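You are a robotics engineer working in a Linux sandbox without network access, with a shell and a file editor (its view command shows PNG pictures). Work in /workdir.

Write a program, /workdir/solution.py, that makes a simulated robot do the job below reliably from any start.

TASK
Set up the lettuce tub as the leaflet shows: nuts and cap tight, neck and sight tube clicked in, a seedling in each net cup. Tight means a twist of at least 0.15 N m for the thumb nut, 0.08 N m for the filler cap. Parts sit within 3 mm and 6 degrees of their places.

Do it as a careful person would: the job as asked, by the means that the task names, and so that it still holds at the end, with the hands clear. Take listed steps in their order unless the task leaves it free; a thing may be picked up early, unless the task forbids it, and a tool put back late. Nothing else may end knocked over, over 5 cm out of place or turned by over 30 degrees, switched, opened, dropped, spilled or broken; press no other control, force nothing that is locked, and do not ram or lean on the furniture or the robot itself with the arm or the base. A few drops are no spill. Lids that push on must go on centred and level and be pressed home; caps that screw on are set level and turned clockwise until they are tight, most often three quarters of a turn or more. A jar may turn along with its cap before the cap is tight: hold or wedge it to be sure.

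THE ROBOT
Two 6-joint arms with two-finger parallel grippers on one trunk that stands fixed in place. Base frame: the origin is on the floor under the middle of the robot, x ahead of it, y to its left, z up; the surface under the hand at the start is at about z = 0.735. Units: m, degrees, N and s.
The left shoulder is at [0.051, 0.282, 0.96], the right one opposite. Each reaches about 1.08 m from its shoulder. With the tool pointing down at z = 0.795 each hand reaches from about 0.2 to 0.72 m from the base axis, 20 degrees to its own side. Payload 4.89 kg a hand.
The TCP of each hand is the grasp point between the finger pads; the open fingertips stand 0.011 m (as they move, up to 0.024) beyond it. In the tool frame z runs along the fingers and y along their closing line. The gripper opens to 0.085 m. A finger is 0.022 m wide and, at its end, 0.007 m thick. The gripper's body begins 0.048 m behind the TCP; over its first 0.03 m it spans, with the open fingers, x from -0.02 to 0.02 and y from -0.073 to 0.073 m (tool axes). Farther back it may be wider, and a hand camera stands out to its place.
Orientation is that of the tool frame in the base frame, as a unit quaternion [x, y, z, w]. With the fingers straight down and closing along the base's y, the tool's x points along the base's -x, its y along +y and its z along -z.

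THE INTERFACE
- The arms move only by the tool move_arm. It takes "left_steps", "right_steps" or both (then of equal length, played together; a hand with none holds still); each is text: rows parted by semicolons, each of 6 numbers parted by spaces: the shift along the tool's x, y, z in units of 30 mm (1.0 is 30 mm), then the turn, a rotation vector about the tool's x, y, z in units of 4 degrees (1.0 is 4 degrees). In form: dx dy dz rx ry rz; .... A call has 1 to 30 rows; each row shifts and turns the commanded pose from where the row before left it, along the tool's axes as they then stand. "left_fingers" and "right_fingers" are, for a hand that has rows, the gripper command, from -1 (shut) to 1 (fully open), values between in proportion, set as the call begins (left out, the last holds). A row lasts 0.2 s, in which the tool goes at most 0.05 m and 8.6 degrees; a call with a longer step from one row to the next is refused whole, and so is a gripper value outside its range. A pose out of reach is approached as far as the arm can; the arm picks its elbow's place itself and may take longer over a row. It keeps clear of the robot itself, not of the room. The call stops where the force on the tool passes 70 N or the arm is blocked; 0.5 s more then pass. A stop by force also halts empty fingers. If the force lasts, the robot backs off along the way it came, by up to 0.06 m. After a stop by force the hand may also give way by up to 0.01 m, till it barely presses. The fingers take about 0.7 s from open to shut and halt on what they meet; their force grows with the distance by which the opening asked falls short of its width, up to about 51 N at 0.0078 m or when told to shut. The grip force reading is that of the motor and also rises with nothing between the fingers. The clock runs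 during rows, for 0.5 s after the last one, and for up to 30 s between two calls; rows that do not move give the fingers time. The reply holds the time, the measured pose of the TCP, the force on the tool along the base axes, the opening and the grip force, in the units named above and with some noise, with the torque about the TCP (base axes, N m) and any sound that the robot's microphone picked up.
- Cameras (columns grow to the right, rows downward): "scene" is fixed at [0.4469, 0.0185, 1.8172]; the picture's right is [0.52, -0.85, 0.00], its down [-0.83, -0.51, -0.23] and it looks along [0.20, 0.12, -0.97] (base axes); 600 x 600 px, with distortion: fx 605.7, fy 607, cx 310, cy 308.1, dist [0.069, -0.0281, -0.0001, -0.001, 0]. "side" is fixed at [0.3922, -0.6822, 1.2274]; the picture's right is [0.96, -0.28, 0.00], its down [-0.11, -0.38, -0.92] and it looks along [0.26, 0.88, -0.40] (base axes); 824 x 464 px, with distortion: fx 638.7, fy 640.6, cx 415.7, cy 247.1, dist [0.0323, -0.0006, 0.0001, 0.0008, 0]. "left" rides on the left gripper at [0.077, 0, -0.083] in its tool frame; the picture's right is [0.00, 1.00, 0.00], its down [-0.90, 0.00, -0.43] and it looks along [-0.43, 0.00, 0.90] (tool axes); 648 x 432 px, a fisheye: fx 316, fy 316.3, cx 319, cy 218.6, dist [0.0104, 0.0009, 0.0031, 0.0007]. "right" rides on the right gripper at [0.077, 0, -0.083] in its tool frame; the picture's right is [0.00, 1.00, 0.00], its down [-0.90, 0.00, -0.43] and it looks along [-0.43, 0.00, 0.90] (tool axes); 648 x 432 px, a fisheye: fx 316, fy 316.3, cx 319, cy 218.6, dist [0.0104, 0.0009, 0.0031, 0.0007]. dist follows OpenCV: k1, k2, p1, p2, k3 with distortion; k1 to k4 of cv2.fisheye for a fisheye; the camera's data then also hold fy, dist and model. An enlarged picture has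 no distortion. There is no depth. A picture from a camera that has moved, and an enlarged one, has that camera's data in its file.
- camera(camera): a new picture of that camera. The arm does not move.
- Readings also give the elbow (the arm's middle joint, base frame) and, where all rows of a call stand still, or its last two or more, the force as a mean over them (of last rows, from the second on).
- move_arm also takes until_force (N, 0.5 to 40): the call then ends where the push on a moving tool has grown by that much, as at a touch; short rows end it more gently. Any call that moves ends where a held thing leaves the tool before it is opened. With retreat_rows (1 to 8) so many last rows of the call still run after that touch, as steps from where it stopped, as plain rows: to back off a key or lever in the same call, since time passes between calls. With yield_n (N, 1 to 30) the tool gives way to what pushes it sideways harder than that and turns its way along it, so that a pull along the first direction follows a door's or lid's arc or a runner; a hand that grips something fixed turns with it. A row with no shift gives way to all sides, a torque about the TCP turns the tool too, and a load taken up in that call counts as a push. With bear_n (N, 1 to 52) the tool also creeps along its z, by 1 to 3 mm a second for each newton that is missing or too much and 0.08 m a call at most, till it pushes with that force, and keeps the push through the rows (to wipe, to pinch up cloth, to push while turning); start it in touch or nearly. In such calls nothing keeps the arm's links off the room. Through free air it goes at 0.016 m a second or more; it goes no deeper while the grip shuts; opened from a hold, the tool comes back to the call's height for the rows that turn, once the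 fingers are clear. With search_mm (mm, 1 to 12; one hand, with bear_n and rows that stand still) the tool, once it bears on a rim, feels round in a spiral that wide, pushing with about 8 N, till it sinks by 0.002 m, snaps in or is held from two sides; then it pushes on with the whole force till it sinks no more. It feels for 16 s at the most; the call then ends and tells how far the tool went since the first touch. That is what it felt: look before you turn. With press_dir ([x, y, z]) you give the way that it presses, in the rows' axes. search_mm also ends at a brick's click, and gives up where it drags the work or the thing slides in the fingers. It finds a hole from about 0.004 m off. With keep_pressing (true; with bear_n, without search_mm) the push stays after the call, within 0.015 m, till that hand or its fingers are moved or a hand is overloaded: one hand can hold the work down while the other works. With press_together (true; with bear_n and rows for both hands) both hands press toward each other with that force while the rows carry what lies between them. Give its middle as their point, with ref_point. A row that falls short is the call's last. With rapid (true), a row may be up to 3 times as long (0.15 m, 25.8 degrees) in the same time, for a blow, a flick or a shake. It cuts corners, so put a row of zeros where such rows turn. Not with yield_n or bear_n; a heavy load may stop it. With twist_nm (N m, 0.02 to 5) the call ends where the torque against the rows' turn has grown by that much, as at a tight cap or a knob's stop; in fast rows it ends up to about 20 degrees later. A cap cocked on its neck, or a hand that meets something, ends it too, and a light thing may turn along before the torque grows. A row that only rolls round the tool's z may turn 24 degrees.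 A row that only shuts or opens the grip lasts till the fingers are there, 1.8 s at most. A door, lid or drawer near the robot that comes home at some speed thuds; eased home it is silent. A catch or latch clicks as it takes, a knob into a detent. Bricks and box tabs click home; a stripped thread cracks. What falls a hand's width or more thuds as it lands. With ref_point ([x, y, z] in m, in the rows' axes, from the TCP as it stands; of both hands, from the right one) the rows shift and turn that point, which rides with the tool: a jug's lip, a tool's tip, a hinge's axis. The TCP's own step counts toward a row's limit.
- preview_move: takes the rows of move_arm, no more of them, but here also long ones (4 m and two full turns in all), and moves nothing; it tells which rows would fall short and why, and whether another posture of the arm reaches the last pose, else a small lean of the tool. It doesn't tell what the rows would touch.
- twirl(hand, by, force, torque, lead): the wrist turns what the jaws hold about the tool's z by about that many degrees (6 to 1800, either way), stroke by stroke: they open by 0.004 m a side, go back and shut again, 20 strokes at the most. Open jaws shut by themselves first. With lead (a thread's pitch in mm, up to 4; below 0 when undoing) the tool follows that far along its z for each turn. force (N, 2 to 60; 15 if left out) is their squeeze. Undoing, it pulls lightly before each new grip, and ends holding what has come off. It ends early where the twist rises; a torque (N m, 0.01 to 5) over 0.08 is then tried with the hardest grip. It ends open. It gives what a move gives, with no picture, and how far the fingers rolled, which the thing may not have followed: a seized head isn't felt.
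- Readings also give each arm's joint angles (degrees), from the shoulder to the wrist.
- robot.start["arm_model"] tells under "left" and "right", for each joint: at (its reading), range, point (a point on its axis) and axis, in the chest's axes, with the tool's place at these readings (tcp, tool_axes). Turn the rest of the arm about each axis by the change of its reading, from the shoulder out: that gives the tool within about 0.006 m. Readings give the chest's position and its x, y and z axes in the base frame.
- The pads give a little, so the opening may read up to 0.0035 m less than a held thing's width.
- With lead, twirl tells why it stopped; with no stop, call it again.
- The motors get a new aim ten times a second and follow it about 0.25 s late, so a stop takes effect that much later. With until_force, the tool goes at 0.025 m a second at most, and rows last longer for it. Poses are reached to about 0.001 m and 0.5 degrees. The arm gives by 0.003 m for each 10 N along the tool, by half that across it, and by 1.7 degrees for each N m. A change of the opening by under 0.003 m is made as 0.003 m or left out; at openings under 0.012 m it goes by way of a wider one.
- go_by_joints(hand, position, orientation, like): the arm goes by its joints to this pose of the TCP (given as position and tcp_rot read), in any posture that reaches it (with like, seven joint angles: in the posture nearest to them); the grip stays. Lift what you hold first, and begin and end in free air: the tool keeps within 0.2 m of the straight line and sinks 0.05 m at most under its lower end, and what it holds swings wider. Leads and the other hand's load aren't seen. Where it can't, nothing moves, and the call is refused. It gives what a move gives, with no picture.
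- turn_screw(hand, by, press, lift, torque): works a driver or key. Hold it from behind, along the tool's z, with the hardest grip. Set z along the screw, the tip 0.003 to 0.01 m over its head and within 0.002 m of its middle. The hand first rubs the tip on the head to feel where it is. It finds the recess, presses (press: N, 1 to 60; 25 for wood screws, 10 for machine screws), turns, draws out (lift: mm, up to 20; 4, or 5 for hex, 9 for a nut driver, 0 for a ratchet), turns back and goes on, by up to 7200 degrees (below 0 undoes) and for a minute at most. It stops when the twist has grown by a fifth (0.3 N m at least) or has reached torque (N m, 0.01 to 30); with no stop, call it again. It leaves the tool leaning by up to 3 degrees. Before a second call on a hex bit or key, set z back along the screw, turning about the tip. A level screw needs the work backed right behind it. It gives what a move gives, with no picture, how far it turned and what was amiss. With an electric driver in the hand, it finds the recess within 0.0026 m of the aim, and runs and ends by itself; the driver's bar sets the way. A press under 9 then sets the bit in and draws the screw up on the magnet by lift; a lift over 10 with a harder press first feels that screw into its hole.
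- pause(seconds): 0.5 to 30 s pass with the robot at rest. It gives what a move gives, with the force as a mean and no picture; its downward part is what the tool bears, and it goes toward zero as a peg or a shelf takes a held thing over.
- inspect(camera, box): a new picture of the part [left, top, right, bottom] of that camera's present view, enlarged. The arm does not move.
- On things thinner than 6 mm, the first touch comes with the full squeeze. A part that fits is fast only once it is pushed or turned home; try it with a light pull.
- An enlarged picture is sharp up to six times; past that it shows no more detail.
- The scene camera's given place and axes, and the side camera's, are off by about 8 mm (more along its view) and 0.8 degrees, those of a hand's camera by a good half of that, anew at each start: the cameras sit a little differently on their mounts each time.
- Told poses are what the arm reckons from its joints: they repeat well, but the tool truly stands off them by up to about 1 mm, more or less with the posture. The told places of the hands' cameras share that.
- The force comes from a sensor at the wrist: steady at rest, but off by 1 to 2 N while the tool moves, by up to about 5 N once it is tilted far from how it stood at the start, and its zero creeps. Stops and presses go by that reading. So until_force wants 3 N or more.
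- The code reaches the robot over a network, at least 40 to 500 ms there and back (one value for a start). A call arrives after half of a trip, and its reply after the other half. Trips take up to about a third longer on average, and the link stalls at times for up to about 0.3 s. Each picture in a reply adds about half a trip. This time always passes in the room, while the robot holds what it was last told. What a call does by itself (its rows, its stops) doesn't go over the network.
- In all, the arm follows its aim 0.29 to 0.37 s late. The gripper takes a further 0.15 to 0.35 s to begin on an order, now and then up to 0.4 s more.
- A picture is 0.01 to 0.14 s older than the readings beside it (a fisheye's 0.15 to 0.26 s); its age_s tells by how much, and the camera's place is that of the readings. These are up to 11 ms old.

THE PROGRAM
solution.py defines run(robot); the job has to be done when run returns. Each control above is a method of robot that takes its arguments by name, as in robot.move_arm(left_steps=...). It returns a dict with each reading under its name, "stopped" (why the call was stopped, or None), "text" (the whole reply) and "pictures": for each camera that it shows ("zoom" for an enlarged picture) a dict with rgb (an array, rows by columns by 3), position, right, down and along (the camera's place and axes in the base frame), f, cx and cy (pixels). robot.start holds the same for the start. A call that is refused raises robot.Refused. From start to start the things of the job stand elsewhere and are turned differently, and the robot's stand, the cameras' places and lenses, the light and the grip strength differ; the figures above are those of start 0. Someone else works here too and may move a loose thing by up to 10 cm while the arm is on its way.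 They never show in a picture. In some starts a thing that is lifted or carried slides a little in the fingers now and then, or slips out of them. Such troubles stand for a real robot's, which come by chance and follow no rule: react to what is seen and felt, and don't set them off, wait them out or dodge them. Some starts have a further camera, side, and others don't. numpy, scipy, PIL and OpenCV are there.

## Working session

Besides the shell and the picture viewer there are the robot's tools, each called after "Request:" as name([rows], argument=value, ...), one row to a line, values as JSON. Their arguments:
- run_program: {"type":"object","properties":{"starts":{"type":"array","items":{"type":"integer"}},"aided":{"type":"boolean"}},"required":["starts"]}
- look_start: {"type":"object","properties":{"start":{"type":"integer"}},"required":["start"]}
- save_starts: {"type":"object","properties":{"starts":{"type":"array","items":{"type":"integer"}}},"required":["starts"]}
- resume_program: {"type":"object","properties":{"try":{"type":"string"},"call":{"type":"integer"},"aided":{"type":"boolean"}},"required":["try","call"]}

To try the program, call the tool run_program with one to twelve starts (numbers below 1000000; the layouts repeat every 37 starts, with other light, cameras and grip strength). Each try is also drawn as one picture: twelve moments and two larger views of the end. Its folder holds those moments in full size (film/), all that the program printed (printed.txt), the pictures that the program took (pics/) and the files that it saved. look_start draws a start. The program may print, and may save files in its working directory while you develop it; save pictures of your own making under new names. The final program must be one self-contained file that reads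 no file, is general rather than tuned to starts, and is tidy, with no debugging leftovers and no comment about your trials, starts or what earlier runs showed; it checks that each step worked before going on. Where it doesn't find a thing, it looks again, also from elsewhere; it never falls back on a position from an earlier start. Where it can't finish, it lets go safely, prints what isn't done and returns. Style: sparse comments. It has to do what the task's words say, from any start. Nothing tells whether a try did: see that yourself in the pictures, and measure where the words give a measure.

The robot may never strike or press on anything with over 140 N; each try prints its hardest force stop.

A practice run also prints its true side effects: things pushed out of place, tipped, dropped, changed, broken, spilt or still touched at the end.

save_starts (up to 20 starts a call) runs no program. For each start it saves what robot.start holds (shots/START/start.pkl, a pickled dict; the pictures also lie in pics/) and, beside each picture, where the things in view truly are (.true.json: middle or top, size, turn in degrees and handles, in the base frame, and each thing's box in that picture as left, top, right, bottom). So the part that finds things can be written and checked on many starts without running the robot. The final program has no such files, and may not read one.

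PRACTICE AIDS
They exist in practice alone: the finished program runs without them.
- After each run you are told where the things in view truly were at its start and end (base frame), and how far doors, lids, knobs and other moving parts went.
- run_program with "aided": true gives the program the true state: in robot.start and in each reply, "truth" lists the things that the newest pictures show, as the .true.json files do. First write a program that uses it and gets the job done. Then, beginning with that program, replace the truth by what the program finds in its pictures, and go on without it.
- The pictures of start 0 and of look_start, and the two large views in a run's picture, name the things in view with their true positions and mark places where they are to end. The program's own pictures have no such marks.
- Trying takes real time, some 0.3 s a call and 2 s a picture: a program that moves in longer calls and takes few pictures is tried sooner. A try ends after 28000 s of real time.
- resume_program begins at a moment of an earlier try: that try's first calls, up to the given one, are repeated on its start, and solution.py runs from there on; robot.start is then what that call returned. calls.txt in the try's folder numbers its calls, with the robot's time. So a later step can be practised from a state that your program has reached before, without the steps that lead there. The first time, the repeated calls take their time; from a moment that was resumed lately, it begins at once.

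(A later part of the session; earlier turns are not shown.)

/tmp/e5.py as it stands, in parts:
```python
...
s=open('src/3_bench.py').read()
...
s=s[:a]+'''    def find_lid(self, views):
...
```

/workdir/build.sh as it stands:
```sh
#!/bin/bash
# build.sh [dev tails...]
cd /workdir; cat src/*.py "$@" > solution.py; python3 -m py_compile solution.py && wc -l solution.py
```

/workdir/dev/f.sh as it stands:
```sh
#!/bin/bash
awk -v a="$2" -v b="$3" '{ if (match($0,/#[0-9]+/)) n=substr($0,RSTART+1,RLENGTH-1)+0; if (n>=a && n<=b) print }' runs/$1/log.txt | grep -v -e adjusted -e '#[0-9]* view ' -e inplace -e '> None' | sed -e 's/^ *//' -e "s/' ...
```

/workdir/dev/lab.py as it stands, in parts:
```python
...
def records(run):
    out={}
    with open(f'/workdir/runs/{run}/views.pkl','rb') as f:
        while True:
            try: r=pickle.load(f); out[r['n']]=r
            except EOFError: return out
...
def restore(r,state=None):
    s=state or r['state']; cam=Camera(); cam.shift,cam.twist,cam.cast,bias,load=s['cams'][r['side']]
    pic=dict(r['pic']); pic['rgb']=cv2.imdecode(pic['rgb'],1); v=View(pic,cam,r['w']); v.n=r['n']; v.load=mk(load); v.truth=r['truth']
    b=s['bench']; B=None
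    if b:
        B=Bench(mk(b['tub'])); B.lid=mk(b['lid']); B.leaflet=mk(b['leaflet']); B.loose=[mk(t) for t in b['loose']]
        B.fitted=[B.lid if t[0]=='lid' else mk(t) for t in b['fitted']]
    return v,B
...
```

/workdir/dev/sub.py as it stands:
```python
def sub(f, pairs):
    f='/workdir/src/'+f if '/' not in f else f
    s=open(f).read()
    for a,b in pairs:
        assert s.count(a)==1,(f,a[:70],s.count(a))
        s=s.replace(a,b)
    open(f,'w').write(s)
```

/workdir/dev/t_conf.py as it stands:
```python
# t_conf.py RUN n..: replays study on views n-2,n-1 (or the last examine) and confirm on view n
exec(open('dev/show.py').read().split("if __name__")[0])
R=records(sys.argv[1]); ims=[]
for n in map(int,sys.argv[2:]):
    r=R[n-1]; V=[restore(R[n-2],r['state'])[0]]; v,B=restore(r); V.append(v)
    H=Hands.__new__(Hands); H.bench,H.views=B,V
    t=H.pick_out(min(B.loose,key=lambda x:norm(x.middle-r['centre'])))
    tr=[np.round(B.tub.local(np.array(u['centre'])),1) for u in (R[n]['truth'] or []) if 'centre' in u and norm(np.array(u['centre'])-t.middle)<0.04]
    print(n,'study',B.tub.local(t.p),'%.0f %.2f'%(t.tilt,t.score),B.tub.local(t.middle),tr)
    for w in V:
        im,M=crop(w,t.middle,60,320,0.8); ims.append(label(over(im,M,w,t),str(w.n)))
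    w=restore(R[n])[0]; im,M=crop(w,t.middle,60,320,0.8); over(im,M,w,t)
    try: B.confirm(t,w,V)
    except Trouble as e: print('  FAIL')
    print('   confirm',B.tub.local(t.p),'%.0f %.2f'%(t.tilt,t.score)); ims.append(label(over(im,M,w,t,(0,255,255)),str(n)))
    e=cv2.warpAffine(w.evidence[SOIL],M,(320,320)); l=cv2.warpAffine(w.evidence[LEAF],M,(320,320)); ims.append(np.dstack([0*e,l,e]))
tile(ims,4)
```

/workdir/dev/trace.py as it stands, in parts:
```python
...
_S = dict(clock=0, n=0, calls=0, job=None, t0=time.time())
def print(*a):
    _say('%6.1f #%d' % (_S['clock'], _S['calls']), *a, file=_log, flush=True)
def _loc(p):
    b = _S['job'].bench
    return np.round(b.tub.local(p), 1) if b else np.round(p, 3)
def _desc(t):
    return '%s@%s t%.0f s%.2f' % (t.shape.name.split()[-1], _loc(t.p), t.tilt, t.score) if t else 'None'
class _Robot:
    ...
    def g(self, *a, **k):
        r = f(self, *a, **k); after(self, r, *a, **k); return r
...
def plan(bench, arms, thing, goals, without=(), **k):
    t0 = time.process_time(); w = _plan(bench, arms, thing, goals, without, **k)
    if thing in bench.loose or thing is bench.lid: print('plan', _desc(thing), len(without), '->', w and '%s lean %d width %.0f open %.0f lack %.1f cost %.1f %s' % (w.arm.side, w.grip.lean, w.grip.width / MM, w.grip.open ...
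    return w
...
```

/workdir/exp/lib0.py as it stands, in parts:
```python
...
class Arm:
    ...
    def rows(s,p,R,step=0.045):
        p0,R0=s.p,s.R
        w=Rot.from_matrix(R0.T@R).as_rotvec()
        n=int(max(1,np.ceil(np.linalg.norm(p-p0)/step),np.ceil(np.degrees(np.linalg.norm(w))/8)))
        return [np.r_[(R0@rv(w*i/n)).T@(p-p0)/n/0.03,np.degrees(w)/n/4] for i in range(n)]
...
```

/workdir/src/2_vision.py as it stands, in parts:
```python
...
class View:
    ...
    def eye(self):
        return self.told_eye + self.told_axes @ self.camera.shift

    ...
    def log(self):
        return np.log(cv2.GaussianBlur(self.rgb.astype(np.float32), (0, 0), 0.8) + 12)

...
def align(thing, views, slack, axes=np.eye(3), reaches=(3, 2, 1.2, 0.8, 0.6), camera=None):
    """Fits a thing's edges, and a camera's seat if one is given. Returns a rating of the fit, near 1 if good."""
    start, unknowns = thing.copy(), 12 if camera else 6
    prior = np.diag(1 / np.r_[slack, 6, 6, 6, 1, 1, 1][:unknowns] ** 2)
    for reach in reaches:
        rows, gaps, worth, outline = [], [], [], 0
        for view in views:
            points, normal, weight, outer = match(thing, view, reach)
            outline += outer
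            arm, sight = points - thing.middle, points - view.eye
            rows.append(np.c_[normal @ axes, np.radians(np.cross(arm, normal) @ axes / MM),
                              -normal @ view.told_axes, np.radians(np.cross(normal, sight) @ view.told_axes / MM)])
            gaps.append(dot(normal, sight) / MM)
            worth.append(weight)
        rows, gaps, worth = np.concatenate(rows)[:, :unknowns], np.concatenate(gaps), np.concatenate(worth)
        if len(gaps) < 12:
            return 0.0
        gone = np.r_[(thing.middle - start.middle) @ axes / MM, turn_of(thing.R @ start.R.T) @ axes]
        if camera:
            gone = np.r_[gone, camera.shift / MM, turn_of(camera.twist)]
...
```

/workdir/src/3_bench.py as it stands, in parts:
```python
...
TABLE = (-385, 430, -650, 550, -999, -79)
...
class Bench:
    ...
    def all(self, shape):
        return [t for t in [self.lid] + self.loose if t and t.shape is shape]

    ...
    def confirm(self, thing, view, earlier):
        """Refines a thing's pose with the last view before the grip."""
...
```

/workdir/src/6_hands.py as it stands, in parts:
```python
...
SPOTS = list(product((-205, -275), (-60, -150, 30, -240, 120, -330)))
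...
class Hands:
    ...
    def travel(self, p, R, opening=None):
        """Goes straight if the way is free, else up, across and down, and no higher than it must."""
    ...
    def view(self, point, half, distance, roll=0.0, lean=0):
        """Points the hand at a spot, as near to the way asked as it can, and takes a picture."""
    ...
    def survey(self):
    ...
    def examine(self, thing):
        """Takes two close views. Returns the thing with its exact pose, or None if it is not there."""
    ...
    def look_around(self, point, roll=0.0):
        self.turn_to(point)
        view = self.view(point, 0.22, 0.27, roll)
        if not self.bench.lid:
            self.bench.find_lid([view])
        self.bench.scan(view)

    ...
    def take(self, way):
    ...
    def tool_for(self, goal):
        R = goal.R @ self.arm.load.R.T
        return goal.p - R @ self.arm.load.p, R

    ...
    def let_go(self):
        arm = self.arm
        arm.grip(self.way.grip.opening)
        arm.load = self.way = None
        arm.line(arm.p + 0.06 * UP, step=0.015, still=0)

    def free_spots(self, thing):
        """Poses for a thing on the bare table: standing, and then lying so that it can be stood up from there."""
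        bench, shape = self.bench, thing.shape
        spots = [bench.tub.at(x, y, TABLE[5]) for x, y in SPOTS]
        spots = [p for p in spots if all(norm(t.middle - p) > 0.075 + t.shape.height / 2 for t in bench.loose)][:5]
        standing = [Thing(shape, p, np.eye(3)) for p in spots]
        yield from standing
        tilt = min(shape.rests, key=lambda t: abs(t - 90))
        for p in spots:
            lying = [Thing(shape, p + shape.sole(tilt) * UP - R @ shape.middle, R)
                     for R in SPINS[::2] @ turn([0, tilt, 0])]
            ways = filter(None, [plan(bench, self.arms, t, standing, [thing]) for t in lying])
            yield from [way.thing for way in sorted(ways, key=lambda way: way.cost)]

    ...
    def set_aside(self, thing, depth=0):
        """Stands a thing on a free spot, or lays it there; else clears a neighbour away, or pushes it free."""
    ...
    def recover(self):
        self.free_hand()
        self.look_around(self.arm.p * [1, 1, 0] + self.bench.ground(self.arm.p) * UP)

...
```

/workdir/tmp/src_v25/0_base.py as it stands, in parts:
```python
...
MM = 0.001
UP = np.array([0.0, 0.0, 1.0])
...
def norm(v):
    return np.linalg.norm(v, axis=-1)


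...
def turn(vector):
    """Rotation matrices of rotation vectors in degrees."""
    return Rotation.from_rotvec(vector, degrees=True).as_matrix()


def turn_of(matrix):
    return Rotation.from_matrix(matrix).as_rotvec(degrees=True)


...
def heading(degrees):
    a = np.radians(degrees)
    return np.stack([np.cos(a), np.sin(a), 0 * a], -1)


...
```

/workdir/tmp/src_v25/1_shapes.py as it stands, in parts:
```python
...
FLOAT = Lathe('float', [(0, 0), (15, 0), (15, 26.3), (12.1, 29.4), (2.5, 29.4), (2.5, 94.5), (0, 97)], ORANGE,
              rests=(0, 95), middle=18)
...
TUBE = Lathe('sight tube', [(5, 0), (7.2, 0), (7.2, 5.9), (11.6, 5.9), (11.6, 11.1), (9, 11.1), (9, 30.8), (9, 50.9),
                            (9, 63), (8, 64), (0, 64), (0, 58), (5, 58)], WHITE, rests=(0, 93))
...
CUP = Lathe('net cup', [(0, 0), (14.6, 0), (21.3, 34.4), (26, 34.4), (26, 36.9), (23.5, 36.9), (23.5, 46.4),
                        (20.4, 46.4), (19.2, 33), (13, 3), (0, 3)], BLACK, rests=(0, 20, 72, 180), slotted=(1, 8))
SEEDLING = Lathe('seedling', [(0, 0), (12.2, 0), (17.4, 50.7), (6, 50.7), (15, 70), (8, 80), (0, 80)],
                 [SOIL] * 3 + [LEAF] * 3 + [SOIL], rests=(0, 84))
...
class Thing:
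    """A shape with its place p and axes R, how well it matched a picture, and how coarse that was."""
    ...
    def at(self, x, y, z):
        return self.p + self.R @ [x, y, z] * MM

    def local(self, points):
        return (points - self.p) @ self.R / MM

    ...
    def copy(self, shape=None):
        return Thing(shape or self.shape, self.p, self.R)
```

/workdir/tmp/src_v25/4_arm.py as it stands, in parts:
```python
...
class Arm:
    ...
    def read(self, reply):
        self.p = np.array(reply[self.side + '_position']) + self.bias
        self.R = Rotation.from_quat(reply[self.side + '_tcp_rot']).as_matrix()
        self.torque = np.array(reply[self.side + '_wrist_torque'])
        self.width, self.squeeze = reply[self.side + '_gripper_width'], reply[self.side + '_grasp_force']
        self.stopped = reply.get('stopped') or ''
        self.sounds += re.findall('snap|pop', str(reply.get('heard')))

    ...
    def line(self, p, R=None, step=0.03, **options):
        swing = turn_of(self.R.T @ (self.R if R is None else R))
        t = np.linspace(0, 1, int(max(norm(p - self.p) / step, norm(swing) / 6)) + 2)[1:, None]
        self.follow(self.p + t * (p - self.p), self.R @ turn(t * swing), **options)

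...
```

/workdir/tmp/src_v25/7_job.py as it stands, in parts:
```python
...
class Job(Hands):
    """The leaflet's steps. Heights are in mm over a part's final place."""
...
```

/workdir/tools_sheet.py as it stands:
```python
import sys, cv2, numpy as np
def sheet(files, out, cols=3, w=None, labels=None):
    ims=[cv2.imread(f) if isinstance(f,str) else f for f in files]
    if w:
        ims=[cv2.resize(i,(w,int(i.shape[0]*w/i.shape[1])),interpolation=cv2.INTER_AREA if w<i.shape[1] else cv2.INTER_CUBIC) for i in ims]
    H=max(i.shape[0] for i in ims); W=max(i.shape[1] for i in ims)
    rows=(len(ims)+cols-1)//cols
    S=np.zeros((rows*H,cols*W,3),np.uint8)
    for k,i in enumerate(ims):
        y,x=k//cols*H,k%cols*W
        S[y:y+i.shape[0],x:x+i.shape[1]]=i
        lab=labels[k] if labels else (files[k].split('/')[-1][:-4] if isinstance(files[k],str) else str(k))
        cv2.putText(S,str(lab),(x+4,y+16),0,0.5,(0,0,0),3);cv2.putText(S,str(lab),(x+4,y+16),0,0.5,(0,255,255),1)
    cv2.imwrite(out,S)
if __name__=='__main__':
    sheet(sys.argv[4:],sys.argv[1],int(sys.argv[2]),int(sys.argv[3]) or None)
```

```bash
cd /workdir && grep -h -e ' #178 ' -e ' #187 ' runs/033_start45/log.txt | cut -c1-150; dev/f.sh 033_start44 63 67; dev/f.sh 033_start47 114 118;  dev/f.sh 033_start38 157 161; grep -h 'TOUCH\|touch' runs/033_start44/log.txt | head -3 | cut -c1-330; python3 dev/t_conf.py 033_start44 25 | cut -c1-130
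```

```text
        #178 view 54 bias [-0.01  0.98 -0.17] [-0.   -0.08 -0.06]
 342.8 #178 examine seedling@[-186.2  179.7  -67.1] t85 s0.80 -> seedling@[-185.6  179.5  -66.8] t85 s0.77 [53, 54]
 342.8 #178 STATE 3 seedling@[-185.6  179.5  -66.8] t85 s0.77 [-179.   138.   -64.9] tilt 84
 342.8 #178 plan seedling@[-185.6  179.5  -66.8] t85 s0.77 0 -> None 0.4s
 342.8 #178 plan seedling@[-185.6  179.5  -66.8] t85 s0.77 1 -> None 0.4s
 342.8 #178 plan seedling@[-185.6  179.5  -66.8] t85 s0.77 2 -> None 0.4s
 342.8 #178 plan seedling@[-185.6  179.5  -66.8] t85 s0.77 3 -> None 0.4s
 342.8 #178 plan seedling@[-185.6  179.5  -66.8] t85 s0.77 1 -> None 0.4s
 342.8 #178 plan seedling@[-185.6  179.5  -66.8] t85 s0.77 2 -> None 0.4s
 342.8 #178 plan seedling@[-185.6  179.5  -66.8] t85 s0.77 3 -> None 0.4s
 342.8 #178 plan seedling@[-185.6  179.5  -66.8] t85 s0.77 4 -> None 0.4s
        #187 view 56 bias [-0.04  1.01  0.13] [-0.02 -0.07  0.05]
 365.1 #187 examine seedling@[-145.2  179.5  -66.8] t85 s0.77 -> seedling@[-151.5  179.6  -66.4] t85 s0.78 [55, 56]
 365.1 #187 STATE 3 seedling@[-151.5  179.6  -66.4] t85 s0.78 [-147.   138.   -65.9] tilt 84
 365.1 #187 plan seedling@[-151.5  179.6  -66.4] t85 s0.78 0 -> None 0.4s
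 365.1 #187 plan seedling@[-151.5  179.6  -66.4] t85 s0.78 1 -> None 0.3s
 365.1 #187 plan seedling@[-151.5  179.6  -66.4] t85 s0.78 2 -> None 0.3s
 365.1 #187 plan seedling@[-151.5  179.6  -66.4] t85 s0.78 3 -> None 0.3s
 365.1 #187 plan seedling@[-151.5  179.6  -66.4] t85 s0.78 1 -> None 0.3s
 365.1 #187 plan seedling@[-151.5  179.6  -66.4] t85 s0.78 2 -> None 0.3s
 365.1 #187 plan seedling@[-151.5  179.6  -66.4] t85 s0.78 3 -> None 0.3s
 365.1 #187 plan seedling@[-151.5  179.6  -66.4] t85 s0.78 4 -> None 0.3s
117.6 #63 examine seedling@[-172.4  163.4  -72.1] t77 s0.71 -> seedling@[-173.4  162.7  -67.1] t84 s0.72 [23, 24]
117.6 #63 STATE 0 seedling@[-173.4  162.7  -67.1] t84 s0.72 [-209.8  179.4  -65.3] tilt 84
117.6 #63 plan seedling@[-173.4  162.7  -67.1] t84 s0.72 0 -> left lean 45 width 30 open 43 lack 0.0 cost 8.5 seedling@[-205.  -60.  -79.] t
#64 move l 5 {fingers: 0.01} [-201.3  175.3    4.8] w43.5 g0.1 
120.8 #65 confirm seedling@[-173.8  161.5  -66.6] t84 s0.61 [-0.37 -0.85  0.28] shows 1.00
#66 move l 9  [-197.4  182.5    5.6] w43.5 g0.0 
#67 move l 17 {until_force: 5} [-197.8  182.4  -44.3] w43.2 g0.1 stopped in row 13 (left hand): the force on the tool changed by as much as 
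127.2 #67 Trying the fingers met something at the seedling
216.3 #114 examine seedling@[-219.7  168.2  -69.7] t80 s0.84 -> seedling@[-220.3  170.2  -67.3] t79 s0.66 [37, 38]
216.3 #114 STATE 1 seedling@[-220.3  170.2  -67.3] t79 s0.66 [-181.5  157.5  -63.1] tilt 84
216.3 #114 plan seedling@[-220.3  170.2  -67.3] t79 s0.66 0 -> left lean -55 width 34 open 46 lack 0.0 cost 12.4 seedling@[-205.   30.  -79.
#115 move l 5 {fingers: 0.09} [-174.7  156.3   12.4] w46.3 g0.1 
219.3 #116 confirm seedling@[-221.5  167.9  -64.9] t87 s0.70 [ 0.11 -0.43 -2.91] shows 1.00
#117 move l 4  [-171.1  155.8   12.8] w46.3 g0.1 
#118 move l 17 {until_force: 5} [-170.9  155.4  -42.9] w46.3 g0.0 stopped in row 15 (left hand): the force on the tool changed by as much as
225.0 #118 Trying the fingers met something at the seedling
316.7 #157 examine seedling@[-117.4  165.2  -66.7] t85 s0.73 -> seedling@[-133.4  167.2  -66.4] t85 s0.71 [47, 48]
316.7 #157 STATE 2 seedling@[-133.4  167.2  -66.4] t85 s0.71 [-155.7  133.5  -66.8] tilt 84
316.7 #157 plan seedling@[-133.4  167.2  -66.4] t85 s0.71 0 -> left lean 45 width 30 open 36 lack 0.0 cost 9.1 seedling@[-275.  120.  -79.] 
#158 move l 13 {fingers: -0.15} [-149.6  141.5    5.5] w36.3 g0.1 
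321.8 #159 confirm seedling@[-134.4  167.4  -67. ] t84 s0.58 [-0.67  0.11  0.15] shows 1.00
#160 move l 10  [-142.4  135.8    5.4] w36.3 g0.0 
#161 move l 17 {until_force: 5} [-141.7  136.2  -25.5] w36.3 g0.0 stopped in row 9 (left hand): the force on the tool changed by as much as 
327.9 #161 Trying the fingers met something at the seedling
25 study [-172.98  162.44  -66.61] 85 0.70 [-209.12  179.19  -63.01] [array([-209.8,  179.4,  -65.3])]
   confirm [-173.84  161.56  -66.58] 84 0.62
```

View /workdir/tmp/s.png

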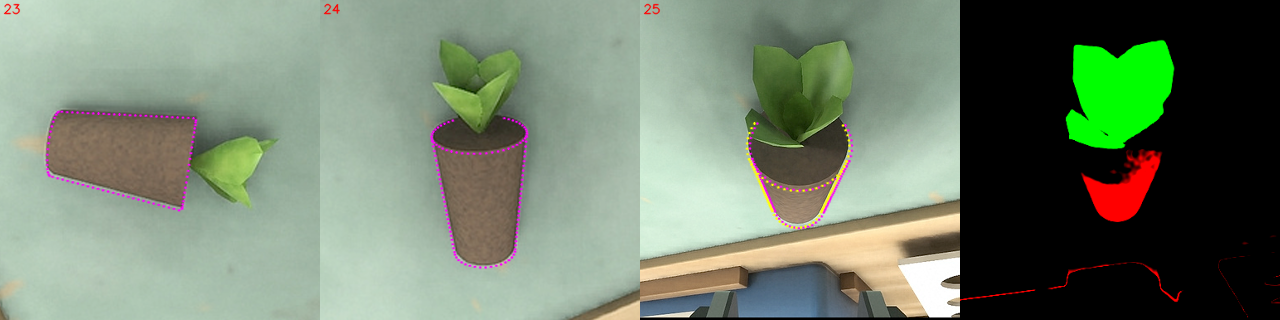

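```bash
cd /workdir && cat > dev/t_spin.py <<'E'
exec(open('dev/lab.py').read())
R=records(sys.argv[1]); n=int(sys.argv[2]); r=R[n]
V=[restore(R[k],r['state'])[0] for k in (n-2,n-1)]; v,B=restore(r); t=min(B.loose,key=lambda x:norm(x.middle-r['centre'])); R0=t.R
B.confirm(t,v,V); print('turn in own frame',turn_of(R0.T@t.R), 'tool y',v.tool_R[:,1],'z',v.tool_R[:,2],'own x',R0[:,0])
E
python3 dev/t_spin.py 033_start44 25; python3 dev/t_spin.py 033_start38 49; grep -A3 -m1 '#66 move' runs/033_start44/log.txt | cut -c1-250; grep -h '#118 move' runs/033_start47/log.txt | cut -c1-300;  grep -h -B1 -A1 '#117 move' runs/033_start47/log.txt | cut -c1-200
```

```text
turn in own frame [-0.56 -0.19 39.33] tool y [0.42 0.91 0.  ] z [ 0.57 -0.26 -0.78] own x [ 0.09 -0.04  0.99]
turn in own frame [  0.05   1.23 -41.41] tool y [-0.84  0.54 -0.  ] z [ 0.35  0.54 -0.76] own x [0.05 0.07 1.  ]
        #66 move l 9  [-197.4  182.5    5.6] F [-0. -1. -2.] w43.5 g0.0 
        adjusted [ 0.51 -0.05  0.4 ] [-0.2  -0.03  0.03]
        #67 move l 17 {'until_force': 5} [-197.8  182.4  -44.3] F [ 0. -2. -0.] w43.2 g0.1 stopped in row 13 (left hand): the force on the tool changed by as much as 
 127.2 #67 Trying the fingers met something at the seedling
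        #118 move l 17 {'until_force': 5} [-170.9  155.4  -42.9] F [-2. -1.  1.] w46.3 g0.0 stopped in row 15 (left hand): the force on the tool changed by as much as 
 219.3 #116 confirm seedling@[-221.5  167.9  -64.9] t87 s0.70 [ 0.11 -0.43 -2.91] shows 1.00
        #117 move l 4  [-171.1  155.8   12.8] F [-2. -0. -0.] w46.3 g0.1 
        adjusted [ 0.16 -0.08  0.3 ] [ 0.19 -0.24  0.14]
```

```bash
cd /workdir && python3 - <<'E'
exec(open('dev/sub.py').read())
sub('2_vision.py',[('''            arm, sight = points - thing.middle, points - view.eye
            rows.append(np.c_[normal @ axes, np.radians(np.cross(arm, normal) @ axes / MM),
''','''            lever, sight = np.cross(points - thing.middle, normal), points - view.eye
            if isinstance(thing.shape, Lathe):  # a spin about its own axis does not show
                lever -= np.outer(lever @ thing.axis, thing.axis)
            rows.append(np.c_[normal @ axes, np.radians(lever @ axes / MM),
''')])
sub('6_hands.py',[('''        spots = [bench.tub.at(x, y, TABLE[5]) for x, y in SPOTS]
        spots = [p for p in spots if all(norm(t.middle - p) > 0.075 + t.shape.height / 2 for t in bench.loose)][:5]
''','''        spots = np.array([bench.tub.at(x, y, TABLE[5]) for x, y in SPOTS])
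        gaps = np.min([norm(t.middle - spots) - t.shape.height / 2 for t in bench.loose + [thing]], 0)
        spots = [spots[i] for i in np.argsort(gaps < 0.075, kind='stable')[:5] if gaps[i] > 0.035]
''')])
E
python3 dev/t_spin.py 033_start44 25 | cut -c1-50; python3 dev/t_lie3.py q; cat dev/t_slips.py | head -30
```

```text
turn in own frame [-0.42 -0.36  0.  ] tool y [0.42

 95 median 2.9 <4: 64  <7: 80 confirm 51 <4: 42 <7: 48 fail 2
import re,sys,glob
for f in sorted(sum([glob.glob(f'runs/{p}*/log.txt') for p in sys.argv[1:]],[])):
    name='';k=0;t0=0;out=[]
    for l in open(f):
        m=re.search(r'^ *([\d.]+) #\d+ confirm (\w+)@\[(.*?)\]',l)
        if m: name=m[2];k+=1;at=m[3]
        m=re.search(r'#(\d+) move ([lr]) (\d+) (\{.*?\})? *\[(.*?)\] F.* w([\d.]+) .*stopped in row (\d+).*left the tool(.*)',l)
        if m and 'fingers' not in (m[4] or ''): out.append('#%s grip%d %s row %s/%s from(%s) at(%s) w%s%s%s'%(m[1],k,name,m[7],m[3],','.join('%.0f'%float(x) for x in at.split()[:2]),','.join('%.0f'%float(x) for x in m[5].split()),m[6],' thud'*('thud' in m[8]),' '+m[4] if m[4] else ''))
    if out: print(f[5:-8].replace('_start','/'),' | '.join(out[:5]))
```

```bash
cd /workdir && cat > dev/x_lie.py <<'E'

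# ======== experiment: tips parts over on the table and stands them up again ========
def _true(j, shape, p):
    T = [t for t in _S['reply'].get('truth') or [] if shape.name.split()[-1] in t['name']]
    t = min(T, key=lambda t: norm(np.array(t['centre']) - p), default=None)
    return t and '%s tilt %s' % (_loc(np.array(t['centre'])), t.get('tilt'))
def _assemble(self):
    self.survey(); b = self.bench; g = np.random.default_rng(int(b.tub.p[1] * 1e5) % 1000 + _SEED)
    for k, shape in enumerate(_WHAT):
        try:
            t = self.examine(max([t for t in b.all(shape) if t.tilt < 1], key=lambda t: b.tub.local(t.p)[0]))
            spot = Thing(shape, b.tub.at(g.uniform(-230, -170), g.uniform(140, 200), -79), np.eye(3))
            way = plan(b, self.arms, t, [spot])
            if not way: print('NO WAY', shape.name); continue
            self.take(way); arm = self.arm; tall = shape in (SEEDLING, FLOAT, TUBE)
            p, R = self.tool_for(way.goal); self.travel(p + 0.04 * UP, R)
            arm.line(p + (0.004 if tall else 0.035) * UP, turn((30 if tall else 55) * heading(g.uniform(180, 360) if not tall else g.uniform(0, 360))) @ R); self.let_go(); self.look_around(spot.p)
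            for _ in range(4):
                t = min(b.all(shape), key=lambda t: norm(t.middle - spot.p)); t = self.examine(t)
                print('STATE', k, _desc(t), _true(self, shape, t.middle if t else spot.p))
                if not t: self.look_around(spot.p); continue
                if t.tilt < 1 and _: break
                spot = t.copy()
                try: self.set_aside(t); spot = b.loose[-1].copy() if b.loose[-1].score == 1 else spot
                except Trouble as e: print('Trying', e); self.recover()
        except (Trouble, ValueError) as e:
            print('FAILED', e); self.recover()
Job.assemble = _assemble
_WHAT, _SEED = [SEEDLING, FLOAT, SEEDLING, CUP, SEEDLING, TUBE], 0
E
cat > dev/st.sh <<'E'
#!/bin/bash
for d in "$@"; do echo == $d; grep -v '^        ' runs/$d/log.txt | grep -e STATE -e 'plan .*t[1-9][0-9]* s.*lean' -e Trying -e FAILED -e Error -e 'NO WAY' | sed -e 's/^ *[0-9.]* //' -e 's/plan .*-> / > /' -e 's/ open.*cost/ c/' -e 's/ s0.00.*//' -e 's/STATE //' -e 's/\.[0-9]*\([] ]\)/\1/g' -e 's/ c \([0-9]*\) [a-z]*@/ c\1 /' -e 's/  */ /g' -e 's/\[ /[/g' | cut -c1-100 | awk '/ > /{sub(/^#[0-9]* /,""); printf " %s",$0; next}{printf "\n%s",$0}'; echo; done
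E
chmod +x dev/st.sh; ./build.sh dev/trace.py dev/x_lie.py
```

```text
1841 solution.py
```

Request:
run_program(starts=[38,44,45,47], aided=true)

```text
start 38: the program ran to its end; ended at 484 s after 249 calls; force stops 0; side effects: none; picture: runs/034_start38/film.png
truly, at the start (base frame, m): level float middle [0.545, -0.2, 0.783], turned -170.0 degrees; holed tub lid middle [0.805, 0.41, 0.77], turned 0.0 degrees; net cup middle [0.76, -0.085, 0.767], turned -90.0 degrees; lettuce seedling middle [0.93, 0.304, 0.786], turned -90.0 degrees; net cup middle [0.482, -0.095, 0.758], turned 122.0 degrees; lettuce seedling middle [0.931, 0.234, 0.786], turned -23.0 degrees; net cup middle [0.731, -0.19, 0.767], turned 74.0 degrees; lettuce seedling middle [0.931, 0.166, 0.786], turned 44.0 degrees; net cup middle [0.85, -0.062, 0.767], turned -19.0 degrees; lettuce seedling middle [0.93, 0.096, 0.786], turned 111.0 degrees; net cup middle [0.845, -0.17, 0.767], turned -90.0 degrees; lettuce seedling middle [0.929, 0.025, 0.786], turned 178.0 degrees; net cup middle [0.929, -0.101, 0.767], turned 2.0 degrees; lettuce seedling middle [0.876, 0.095, 0.786], turned 89.0 degrees; thumb nut middle [0.691, -0.281, 0.751], turned -70.0 degrees; thumb nut middle [0.642, -0.27, 0.751], turned -4.0 degrees
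truly, at the end (base frame, m): level float middle [0.512, 0.179, 0.783], turned 112.0 degrees; holed tub lid middle [0.805, 0.41, 0.77], turned 0.0 degrees; net cup middle [0.76, -0.085, 0.767], turned -90.0 degrees; lettuce seedling middle [0.557, 0.072, 0.777], turned 25.0 degrees; net cup middle [0.482, -0.095, 0.758], turned 122.0 degrees; lettuce seedling middle [0.931, 0.234, 0.786], turned -23.0 degrees; net cup middle [0.731, -0.19, 0.767], turned 74.0 degrees; lettuce seedling middle [0.583, 0.317, 0.75], turned -40.0 degrees; net cup middle [0.85, -0.062, 0.767], turned -19.0 degrees; lettuce seedling middle [0.93, 0.096, 0.786], turned 111.0 degrees; net cup middle [0.845, -0.17, 0.767], turned -90.0 degrees; lettuce seedling middle [0.484, -0.239, 0.751], turned -145.0 degrees; net cup middle [0.929, -0.101, 0.767], turned 2.0 degrees; lettuce seedling middle [0.876, 0.095, 0.786], turned 89.0 degrees; thumb nut middle [0.691, -0.281, 0.751], turned -70.0 degrees; thumb nut middle [0.642, -0.27, 0.751], turned -4.0 degrees

start 44: the program ran to its end; ended at 499 s after 254 calls; force stops 0; side effects: none; picture: runs/034_start44/film.png
truly, at the start (base frame, m): level float middle [0.548, 0.032, 0.783], turned -173.0 degrees; holed tub lid middle [0.755, 0.56, 0.77], turned 0.0 degrees; net cup middle [0.718, 0.05, 0.767], turned 33.0 degrees; lettuce seedling middle [0.88, 0.454, 0.786], turned -90.0 degrees; net cup middle [0.47, -0.012, 0.758], turned 124.0 degrees; lettuce seedling middle [0.881, 0.384, 0.786], turned -23.0 degrees; net cup middle [0.71, -0.105, 0.767], turned -90.0 degrees; lettuce seedling middle [0.881, 0.316, 0.786], turned 44.0 degrees; net cup middle [0.795, 0.065, 0.767], turned -90.0 degrees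; lettuce seedling middle [0.88, 0.246, 0.786], turned 111.0 degrees; net cup middle [0.795, -0.02, 0.767], turned -90.0 degrees; lettuce seedling middle [0.879, 0.175, 0.786], turned 178.0 degrees; net cup middle [0.782, -0.117, 0.767], turned 11.0 degrees; lettuce seedling middle [0.88, 0.104, 0.786], turned -115.0 degrees; thumb nut middle [0.457, -0.082, 0.742], turned 24.0 degrees; thumb nut middle [0.705, -0.03, 0.751], turned 158.0 degrees
truly, at the end (base frame, m): level float middle [0.436, 0.129, 0.783], turned -180.0 degrees; holed tub lid middle [0.755, 0.56, 0.77], turned 0.0 degrees; net cup middle [0.718, 0.05, 0.767], turned 33.0 degrees; lettuce seedling middle [0.435, 0.307, 0.777], turned -19.0 degrees; net cup middle [0.466, -0.015, 0.758], turned 123.0 degrees; lettuce seedling middle [0.881, 0.384, 0.786], turned -23.0 degrees; net cup middle [0.71, -0.105, 0.767], turned -90.0 degrees; lettuce seedling middle [0.881, 0.316, 0.786], turned 44.0 degrees; net cup middle [0.5, 0.356, 0.758], turned -167.0 degrees; lettuce seedling middle [0.506, 0.22, 0.777], turned -136.0 degrees; net cup middle [0.795, -0.02, 0.767], turned -90.0 degrees; lettuce seedling middle [0.505, 0.04, 0.777], turned 144.0 degrees; net cup middle [0.782, -0.117, 0.767], turned 11.0 degrees; lettuce seedling middle [0.88, 0.104, 0.786], turned -115.0 degrees; thumb nut middle [0.457, -0.082, 0.742], turned 24.0 degrees; thumb nut middle [0.705, -0.03, 0.751], turned 158.0 degrees

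start 45: the program ran to its end; ended at 466 s after 235 calls; force stops 0; side effects: none; picture: runs/034_start45/film.png
truly, at the start (base frame, m): level float middle [0.492, -0.066, 0.783], turned -13.0 degrees; holed tub lid middle [0.705, 0.46, 0.77], turned 0.0 degrees; net cup middle [0.593, -0.132, 0.767], turned 100.0 degrees; lettuce seedling middle [0.83, 0.354, 0.786], turned -90.0 degrees; net cup middle [0.66, -0.12, 0.767], turned -90.0 degrees; lettuce seedling middle [0.794, 0.281, 0.786], turned -31.0 degrees; net cup middle [0.582, -0.211, 0.767], turned -92.0 degrees; lettuce seedling middle [0.831, 0.216, 0.786], turned 44.0 degrees; net cup middle [0.745, -0.035, 0.767], turned -90.0 degrees; lettuce seedling middle [0.83, 0.146, 0.786], turned 111.0 degrees; net cup middle [0.745, -0.12, 0.767], turned -90.0 degrees; lettuce seedling middle [0.829, 0.075, 0.786], turned 178.0 degrees; net cup middle [0.745, -0.205, 0.767], turned -90.0 degrees; lettuce seedling middle [0.812, -0.039, 0.786], turned 131.0 degrees; thumb nut middle [0.606, -0.074, 0.751], turned -164.0 degrees; thumb nut middle [0.666, -0.182, 0.751], turned -50.0 degrees
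truly, at the end (base frame, m): level float middle [0.456, -0.06, 0.783], turned -38.0 degrees; holed tub lid middle [0.705, 0.46, 0.77], turned 0.0 degrees; net cup middle [0.593, -0.132, 0.767], turned 100.0 degrees; lettuce seedling middle [0.456, 0.211, 0.777], turned 58.0 degrees; net cup middle [0.66, -0.12, 0.767], turned -90.0 degrees; lettuce seedling middle [0.794, 0.281, 0.786], turned -31.0 degrees; net cup middle [0.582, -0.211, 0.767], turned -92.0 degrees; lettuce seedling middle [0.831, 0.216, 0.786], turned 44.0 degrees; net cup middle [0.745, -0.035, 0.767], turned -90.0 degrees; lettuce seedling middle [0.387, 0.211, 0.777], turned -36.0 degrees; net cup middle [0.745, -0.12, 0.767], turned -90.0 degrees; lettuce seedling middle [0.457, 0.121, 0.777], turned 13.0 degrees; net cup middle [0.455, 0.031, 0.758], turned 96.0 degrees; lettuce seedling middle [0.812, -0.039, 0.786], turned 131.0 degrees; thumb nut middle [0.606, -0.074, 0.751], turned -164.0 degrees; thumb nut middle [0.666, -0.182, 0.751], turned -50.0 degrees

start 47: the program ran to its end; ended at 583 s after 316 calls; force stops 0; side effects: lt plant5 broken; picture: runs/034_start47/film.png
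truly, at the start (base frame, m): level float middle [0.522, 0.001, 0.783], turned -91.0 degrees; holed tub lid middle [0.755, 0.51, 0.77], turned 0.0 degrees; net cup middle [0.535, -0.143, 0.758], turned -106.0 degrees; lettuce seedling middle [0.88, 0.404, 0.786], turned -90.0 degrees; net cup middle [0.709, -0.018, 0.767], turned -90.0 degrees; lettuce seedling middle [0.881, 0.334, 0.786], turned -23.0 degrees; net cup middle [0.73, -0.146, 0.767], turned 108.0 degrees; lettuce seedling middle [0.834, 0.276, 0.786], turned 2.0 degrees; net cup middle [0.785, 0.029, 0.767], turned -134.0 degrees; lettuce seedling middle [0.88, 0.196, 0.786], turned 111.0 degrees; net cup middle [0.795, -0.07, 0.767], turned -90.0 degrees; lettuce seedling middle [0.879, 0.125, 0.786], turned 178.0 degrees; net cup middle [0.806, -0.167, 0.767], turned -106.0 degrees; lettuce seedling middle [0.88, 0.054, 0.786], turned -115.0 degrees; thumb nut middle [0.578, -0.028, 0.746], turned 153.0 degrees; thumb nut middle [0.65, -0.17, 0.751], turned -125.0 degrees
truly, at the end (base frame, m): level float middle [0.504, 0.081, 0.783], turned -53.0 degrees; holed tub lid middle [0.755, 0.51, 0.77], turned 0.0 degrees; net cup middle [0.535, -0.143, 0.758], turned -106.0 degrees; lettuce seedling middle [0.88, 0.404, 0.786], turned -90.0 degrees; net cup middle [0.709, -0.018, 0.767], turned -90.0 degrees; lettuce seedling middle [0.881, 0.334, 0.786], turned -23.0 degrees; net cup middle [0.73, -0.146, 0.767], turned 108.0 degrees; lettuce seedling middle [0.834, 0.276, 0.786], turned 2.0 degrees; net cup middle [0.785, 0.029, 0.767], turned -134.0 degrees; lettuce seedling middle [0.494, 0.431, 0.777], turned 135.0 degrees; net cup middle [0.795, -0.07, 0.767], turned -90.0 degrees;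 lettuce seedling middle [0.398, -0.073, 0.749], turned -137.0 degrees; net cup middle [0.437, 0.262, 0.758], turned -50.0 degrees; lettuce seedling middle [0.522, 0.449, 0.75], turned 57.0 degrees; thumb nut middle [0.578, -0.028, 0.746], turned 153.0 degrees; thumb nut middle [0.65, -0.17, 0.751], turned -125.0 degrees
```

```bash
cd /workdir && dev/st.sh 034_start38 034_start44 034_start45 034_start47
```

```text
== 034_start38

#61 0 seedling@[-155 162 -66] t85 s0 [-195 172 -64] tilt 84 > left lean 45 width 30 c8 [-205 -60 -79] t0
#80 0 seedling@[-204 -59 -79 ] t0 s0 [-203 -57 -38] tilt 0
#99 1 float@[-164 158 -79 ] t0 s0 [-164 159 -32] tilt 0
#106 Trying the hand did not arrive (stopped in row 7 (left hand): the held thing left the tool; the
#115 1 float@[-213 96 -79 ] t0 s0 [-214 97 -32] tilt 0
#139 2 seedling@[-131 153 -67 ] t84 s0 [-135 113 -65] tilt 84 > right lean 63 width 34 c13 [-275 -330 -79] t0
#142 Trying the seedling is no longer where it was
#150 2 seedling@[-132 154 -67] t84 s0 [-135 113 -65] tilt 84 > right lean 63 width 34 c12 [-275 -330 -79] t0
#152 Trying the seedling is no longer where it was
#160 2 seedling@[-132 154 -66] t85 s0 [-135 113 -65] tilt 84 > right lean 63 width 34 c12 [-275 -330 -79] t0
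#164 Trying the fingers met something at the seedling
#172 2 seedling@[-132 154 -67 ] t84 s0 [-135 113 -65] tilt 84 > right lean 63 width 34 c12 [-275 -330 -79] t0
#195 FAILED the hand did not arrive (stopped in row 7 (right hand): the held thing left the tool; th
#223 4 seedling@[-206 158 -67] t81 s0 [-178 188 -65] tilt 84 > left lean -45 width 30 c8 [-205 -150 -79] t0
#240 4 None [-203 -57 -38] tilt 0
#246 4 seedling@[-204 -59 -79 ] t0 s0 [-203 -57 -38] tilt 0
#246 FAILED max() iterable argument is empty
== 034_start44

#62 0 seedling@[-175 127 -63] t88 s0 [-154 161 -63 ] tilt 84 > left lean -45 width 30 c9 [-205 -60 -79] t0
#78 0 seedling@[-202 -57 -79 ] t0 s0 [-204 -60 -38 ] tilt 0
#99 1 float@[-132 150 -73] t21 s0 [-148 151 -30 ] tilt 21 > left lean 0 width 5 c1 [-275 -150 -79] t0
#118 1 float@[-274 -149 -79 ] t0 s0 [-274 -151 -31] tilt 0
#139 2 seedling@[-234 133 -79 ] t0 s0 [-233 132 -38 ] tilt 0
#155 2 seedling@[-275 29 -79 ] t0 s0 [-274 27 -38 ] tilt 0 > left lean 0 width 49 c1 [-188 196 -79 ] t0
#176 3 cup@[-208 66 -32] t179 s0 None > left lean -125 width 52 c11 [-224 -251 -64] t72
#195 3 cup@[-221 -252 -64] t74 s0 [-202 -242 -58] tilt 73 > left lean -32 width 49 c4 [-205 120 -79] t0
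#213 3 cup@[-204 118 -79 ] t0 s0 [-204 117 -57 ] tilt 0
#234 4 seedling@[-225 214 -67] t82 s0 [-216 174 -65 ] tilt 84 > left lean 55 width 30 c9 [-205 -240 -79] t0
#251 4 seedling@[-204 -239 -79 ] t0 s0 [-205 -240 -37] tilt 0
#251 FAILED max() iterable argument is empty
== 034_start45

#60 0 seedling@[-205 134 -61] t90 s0 [-209 173 -65] tilt 84 > left lean -45 width 30 c8 [-205 -60 -79] t0
#80 0 seedling@[-203 -59 -79 ] t0 s0 [-203 -60 -38] tilt 0
#99 1 float@[-207 211 -79 ] t0 s0 [-207 210 -32] tilt 0
#115 1 float@[-204 -240 -78] t0 s0 [-203 -241 -32] tilt 0
#136 2 seedling@[-236 197 -64] t87 s0 [-199 180 -64] tilt 84 > left lean -45 width 30 c9 [-275 30 -79] t0
#152 2 seedling@[-273 31 -79 ] t0 s0 [-273 29 -38] tilt 0
#179 3 cup@[-217 106 -64] t73 s0 [-232 88 -59] tilt 73 > left lean 63 width 52 c6 [-205 -150 -79] t0
#193 3 cup@[-205 -149 -79 ] t0 s0 [-204 -150 -57] tilt 0
#215 4 seedling@[-164 183 -58] t94 s0 [-182 219 -63] tilt 84 > left lean 55 width 30 c9 [-205 30 -79] t0
#232 4 seedling@[-204 29 -79 ] t0 s0 [-204 29 -38] tilt 0
#232 FAILED max() iterable argument is empty
== 034_start47

#62 0 seedling@[-166 175 -65] t86 s0 [-203 188 -62] tilt 84 > left lean 55 width 30 c8 [-205 30 -79] t0
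#78 0 None [-185 223 -63] tilt 84
#84 0 seedling@[-152 200 -66] t85 s0 [-185 223 -63] tilt 84 > left lean 45 width 30 c8 [-205 30 -79] t0
#104 0 None [-184 223 -64] tilt 84
#126 1 float@[-230 126 -79 ] t0 s0 [-231 125 -31] tilt 0
#142 1 float@[-205 -148 -79 ] t0 s0 [-205 -150 -31] tilt 0
#167 2 seedling@[-150 200 -61] t90 s0 [-184 223 -64] tilt 84 > left lean 90 width 30 c9 [-170 50 -66] t84
#187 2 None [-215 198 -37] tilt 0
#193 2 seedling@[-214 199 -79 ] t0 s0 [-215 198 -37] tilt 0
#220 3 cup@[-241 97 -65] t72 s0 [-238 117 -58] tilt 73 > left lean 63 width 52 c5 [-275 30 -79] t0
#234 3 cup@[-273 31 -79 ] t0 s0 [-273 30 -56] tilt 0
#258 4 seedling@[-235 117 -66] t85 s0 [-197 129 -64] tilt 84 > left lean -45 width 34 c13 [-275 -330 -79] t0
#268 Trying the seedling did not come up (stopped in row 4 (left hand): the held thing left the tool
#278 4 seedling@[-235 117 -67 ] t84 s0 [-197 129 -64] tilt 84 > left lean -45 width 34 c12 [-275 -330 -79] t0
#294 4 seedling@[-227 -329 -66] t85 s0 [-242 -292 -64] tilt 84 > left lean 45 width 30 c8 [-205 -60 -79] t0
#303 Trying the hand did not arrive (stopped in row 8 (left hand): the held thing left the tool; the
#313 4 seedling@[123 46 -70 ] t0 s0 [123 45 -28] tilt 0
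#313 FAILED max() iterable argument is empty
```

```bash
cd /workdir && dev/f.sh 034_start47 62 303 110 | grep -e 'fingers: -0' -e ' load ' -e 'confirm seed' -e 'left the' -e 'plan seed' | sed -e 's/ \[[^]]*\] \[[^]]*\] shows.*//' -e 's/^[0-9.]* //' -e 's/plan seed.*->/>/' | head -60; dev/f.sh 034_start45 60 72 110 | grep -A2 -e 'fingers: -0'
```

```text
#62 > left lean 55 width 30 open 43 lack 0.0 cost 8.6 
#64 confirm seedling@[-165.5  175.3  -67.1] t84 s0.57 [ 0.54 -0.52 -0.32] shows 1.00
#67 move l 1 {fingers: -0.22} [-190.8  185.1  -48.3] w33.3 g0.0 
#68 move l 1 {fingers: -0.33} [-190.8  185.1  -48.4] w29.1 g0.0 
#71 load seedling@[-207.8   40.7  -46.5] t17 s0.07
#84 > left lean 45 width 30 open 43 lack 0.0 cost 8.3 
#86 confirm seedling@[-152.5  200.5  -67. ] t84 s0.72 [-0.27 -0.21 -0.07] shows 1.00
#92 move l 1 {fingers: -0.22} [-177.   217.2  -49.5] w32.8 g0.0 
#93 move l 1 {fingers: -0.33} [-177.   217.2  -49.6] w28.3 g0.0 stopped in row 1 (left hand): the held thing l
#94 move l 1 {fingers: -0.33} [-177.   217.2  -49.5] w28.3 g0.0 
#97 load seedling@[-208.1   35.9  -49.5] t9 s0.10
#111 move l 4 {fingers: -0.58} [-187.1 -229.    62.3] w17.9 g0.0 
#119 move l 1 {fingers: -0.58} [-186.9  144.1   10.2] w17.9 g0.1 
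#127 move l 5 {fingers: -0.58} [-230.6  126.9   62.1] w17.9 g0.1 
#137 move l 1 {fingers: -0.58} [-206.3 -149.5    7.3] w17.9 g0.1 
#146 > left lean 0 width 34 open 48 lack 0.0 cost 1.7 seed
#148 confirm seedling@[170.5 -35.4 -70. ] t0 s0.68 [ 0.3  -0.36 -0.  ] shows 1.00
#155 move l 1 {fingers: -0.13} [170.8 -35.2  -5.2] w37.2 g0.0 
#156 move l 1 {fingers: -0.24} [170.8 -35.2  -5.1] w32.5 g0.6 
#167 > left lean 90 width 30 open 36 lack 0.0 cost 9.3
#168 move l 5 {fingers: -0.15} [-159.9  219.7    9.9] w36.9 g0.1 
#169 confirm seedling@[-150.9  199.4  -66.2] t85 s0.67 [-0.18 -1.47 -0.98] shows 0.98
#176 move l 1 {fingers: -0.24} [-159.2  216.8  -48. ] w32.8 g0.0 
#177 move l 1 {fingers: -0.34} [-159.2  216.9  -49. ] w28.1 g0.0 
#180 load seedling@[-172.1   49.4  -39.5] t81 s-0.02
#182 move l 1 {fingers: -0.15} [-184.3   41.9  -47.4] w35.9 g0.0 
#238 > left lean 0 width 34 open 48 lack 0.0 cost 2.0 s
#240 confirm seedling@[ 170.7 -104.6  -70. ] t0 s0.60 [ 0.71  0.15 -0.  ] shows 1.00
#246 move l 1 {fingers: -0.13} [ 170.6 -104.1   -5.8] w36.9 g0.2 
#247 move l 1 {fingers: -0.24} [ 170.6 -104.2   -5.7] w32.0 g0.6 
#258 > left lean -45 width 34 open 40 lack 0.0 cost 13
#259 move l 11 {fingers: -0.05} [-178.7  139.4    8.4] w40.3 g0.0 
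#260 confirm seedling@[-235.2  117.   -66.7] t85 s0.74 [ 0.08 -0.2   0.01] shows 1.00
#266 move l 1 {fingers: -0.13} [-178.3  138.1  -46.7] w37.2 g0.1 
#267 move l 1 {fingers: -0.24} [-178.3  138.1  -46.6] w32.8 g0.4 
#268 move l 4  [-178.5  138.2  -26.7] w32.5 g0.0 stopped in row 4 (left hand): the held thing left the tool; t
#268 Trying the seedling did not come up (stopped in row 4 (left hand): the held thing left the tool; th
#270 load seedling@[-235.1  117.2    4.3] t90 s0.39
#271 move l 1 {fingers: -0.05} [-178.7  138.5   23.6] w40.3 g0.0 
#278 > left lean -45 width 34 open 40 lack 0.0 cost 12
#279 move l 11 {fingers: -0.05} [-180.3  138.4    4.5] w40.8 g0.1 
#280 confirm seedling@[-235.2  116.8  -66.8] t85 s0.77 [-0.11 -0.22  0.04] shows 1.00
#283 move l 1 {fingers: -0.15} [-181.6  138.   -49.6] w36.9 g0.1 
#284 move l 1 {fingers: -0.25} [-181.5  138.   -49.5] w32.5 g1.5 
#287 load seedling@[-271.5 -337.7  -48. ] t10 s0.66
#289 move l 1 {fingers: -0.05} [-282.2 -319.9  -20.5] w40.8 g0.0 
#294 > left lean 45 width 30 open 43 lack 0.0 cost 8.2
#296 confirm seedling@[-227.9 -329.3  -67.1] t84 s0.61 [-0.07 -0.03 -0.03] shows 1.00
#300 move l 1 {fingers: -0.22} [-239.1 -301.6  -50.5] w33.5 g0.0 
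#301 move l 1 {fingers: -0.33} [-239.2 -301.6  -50.5] w28.9 g1.2 
#303 move l 25  [-267.4 -202.8   -5.5] w28.3 g0.1 stopped in row 8 (left hand): the held thing left the tool; 
#303 Trying the hand did not arrive (stopped in row 8 (left hand): the held thing left the tool; the com
#69 move l 1 {fingers: -0.22} [-208.2  165.7  -50.8] w33.6 g0.1 
#70 move l 1 {fingers: -0.33} [-208.2  165.7  -50.7] w28.8 g0.6 
#71 move l 4  [-208.3  165.   -25.8] w28.8 g1.3 
#72 move l 16  [-218.8  -60.1  -16. ] w28.8 g1.0 
```

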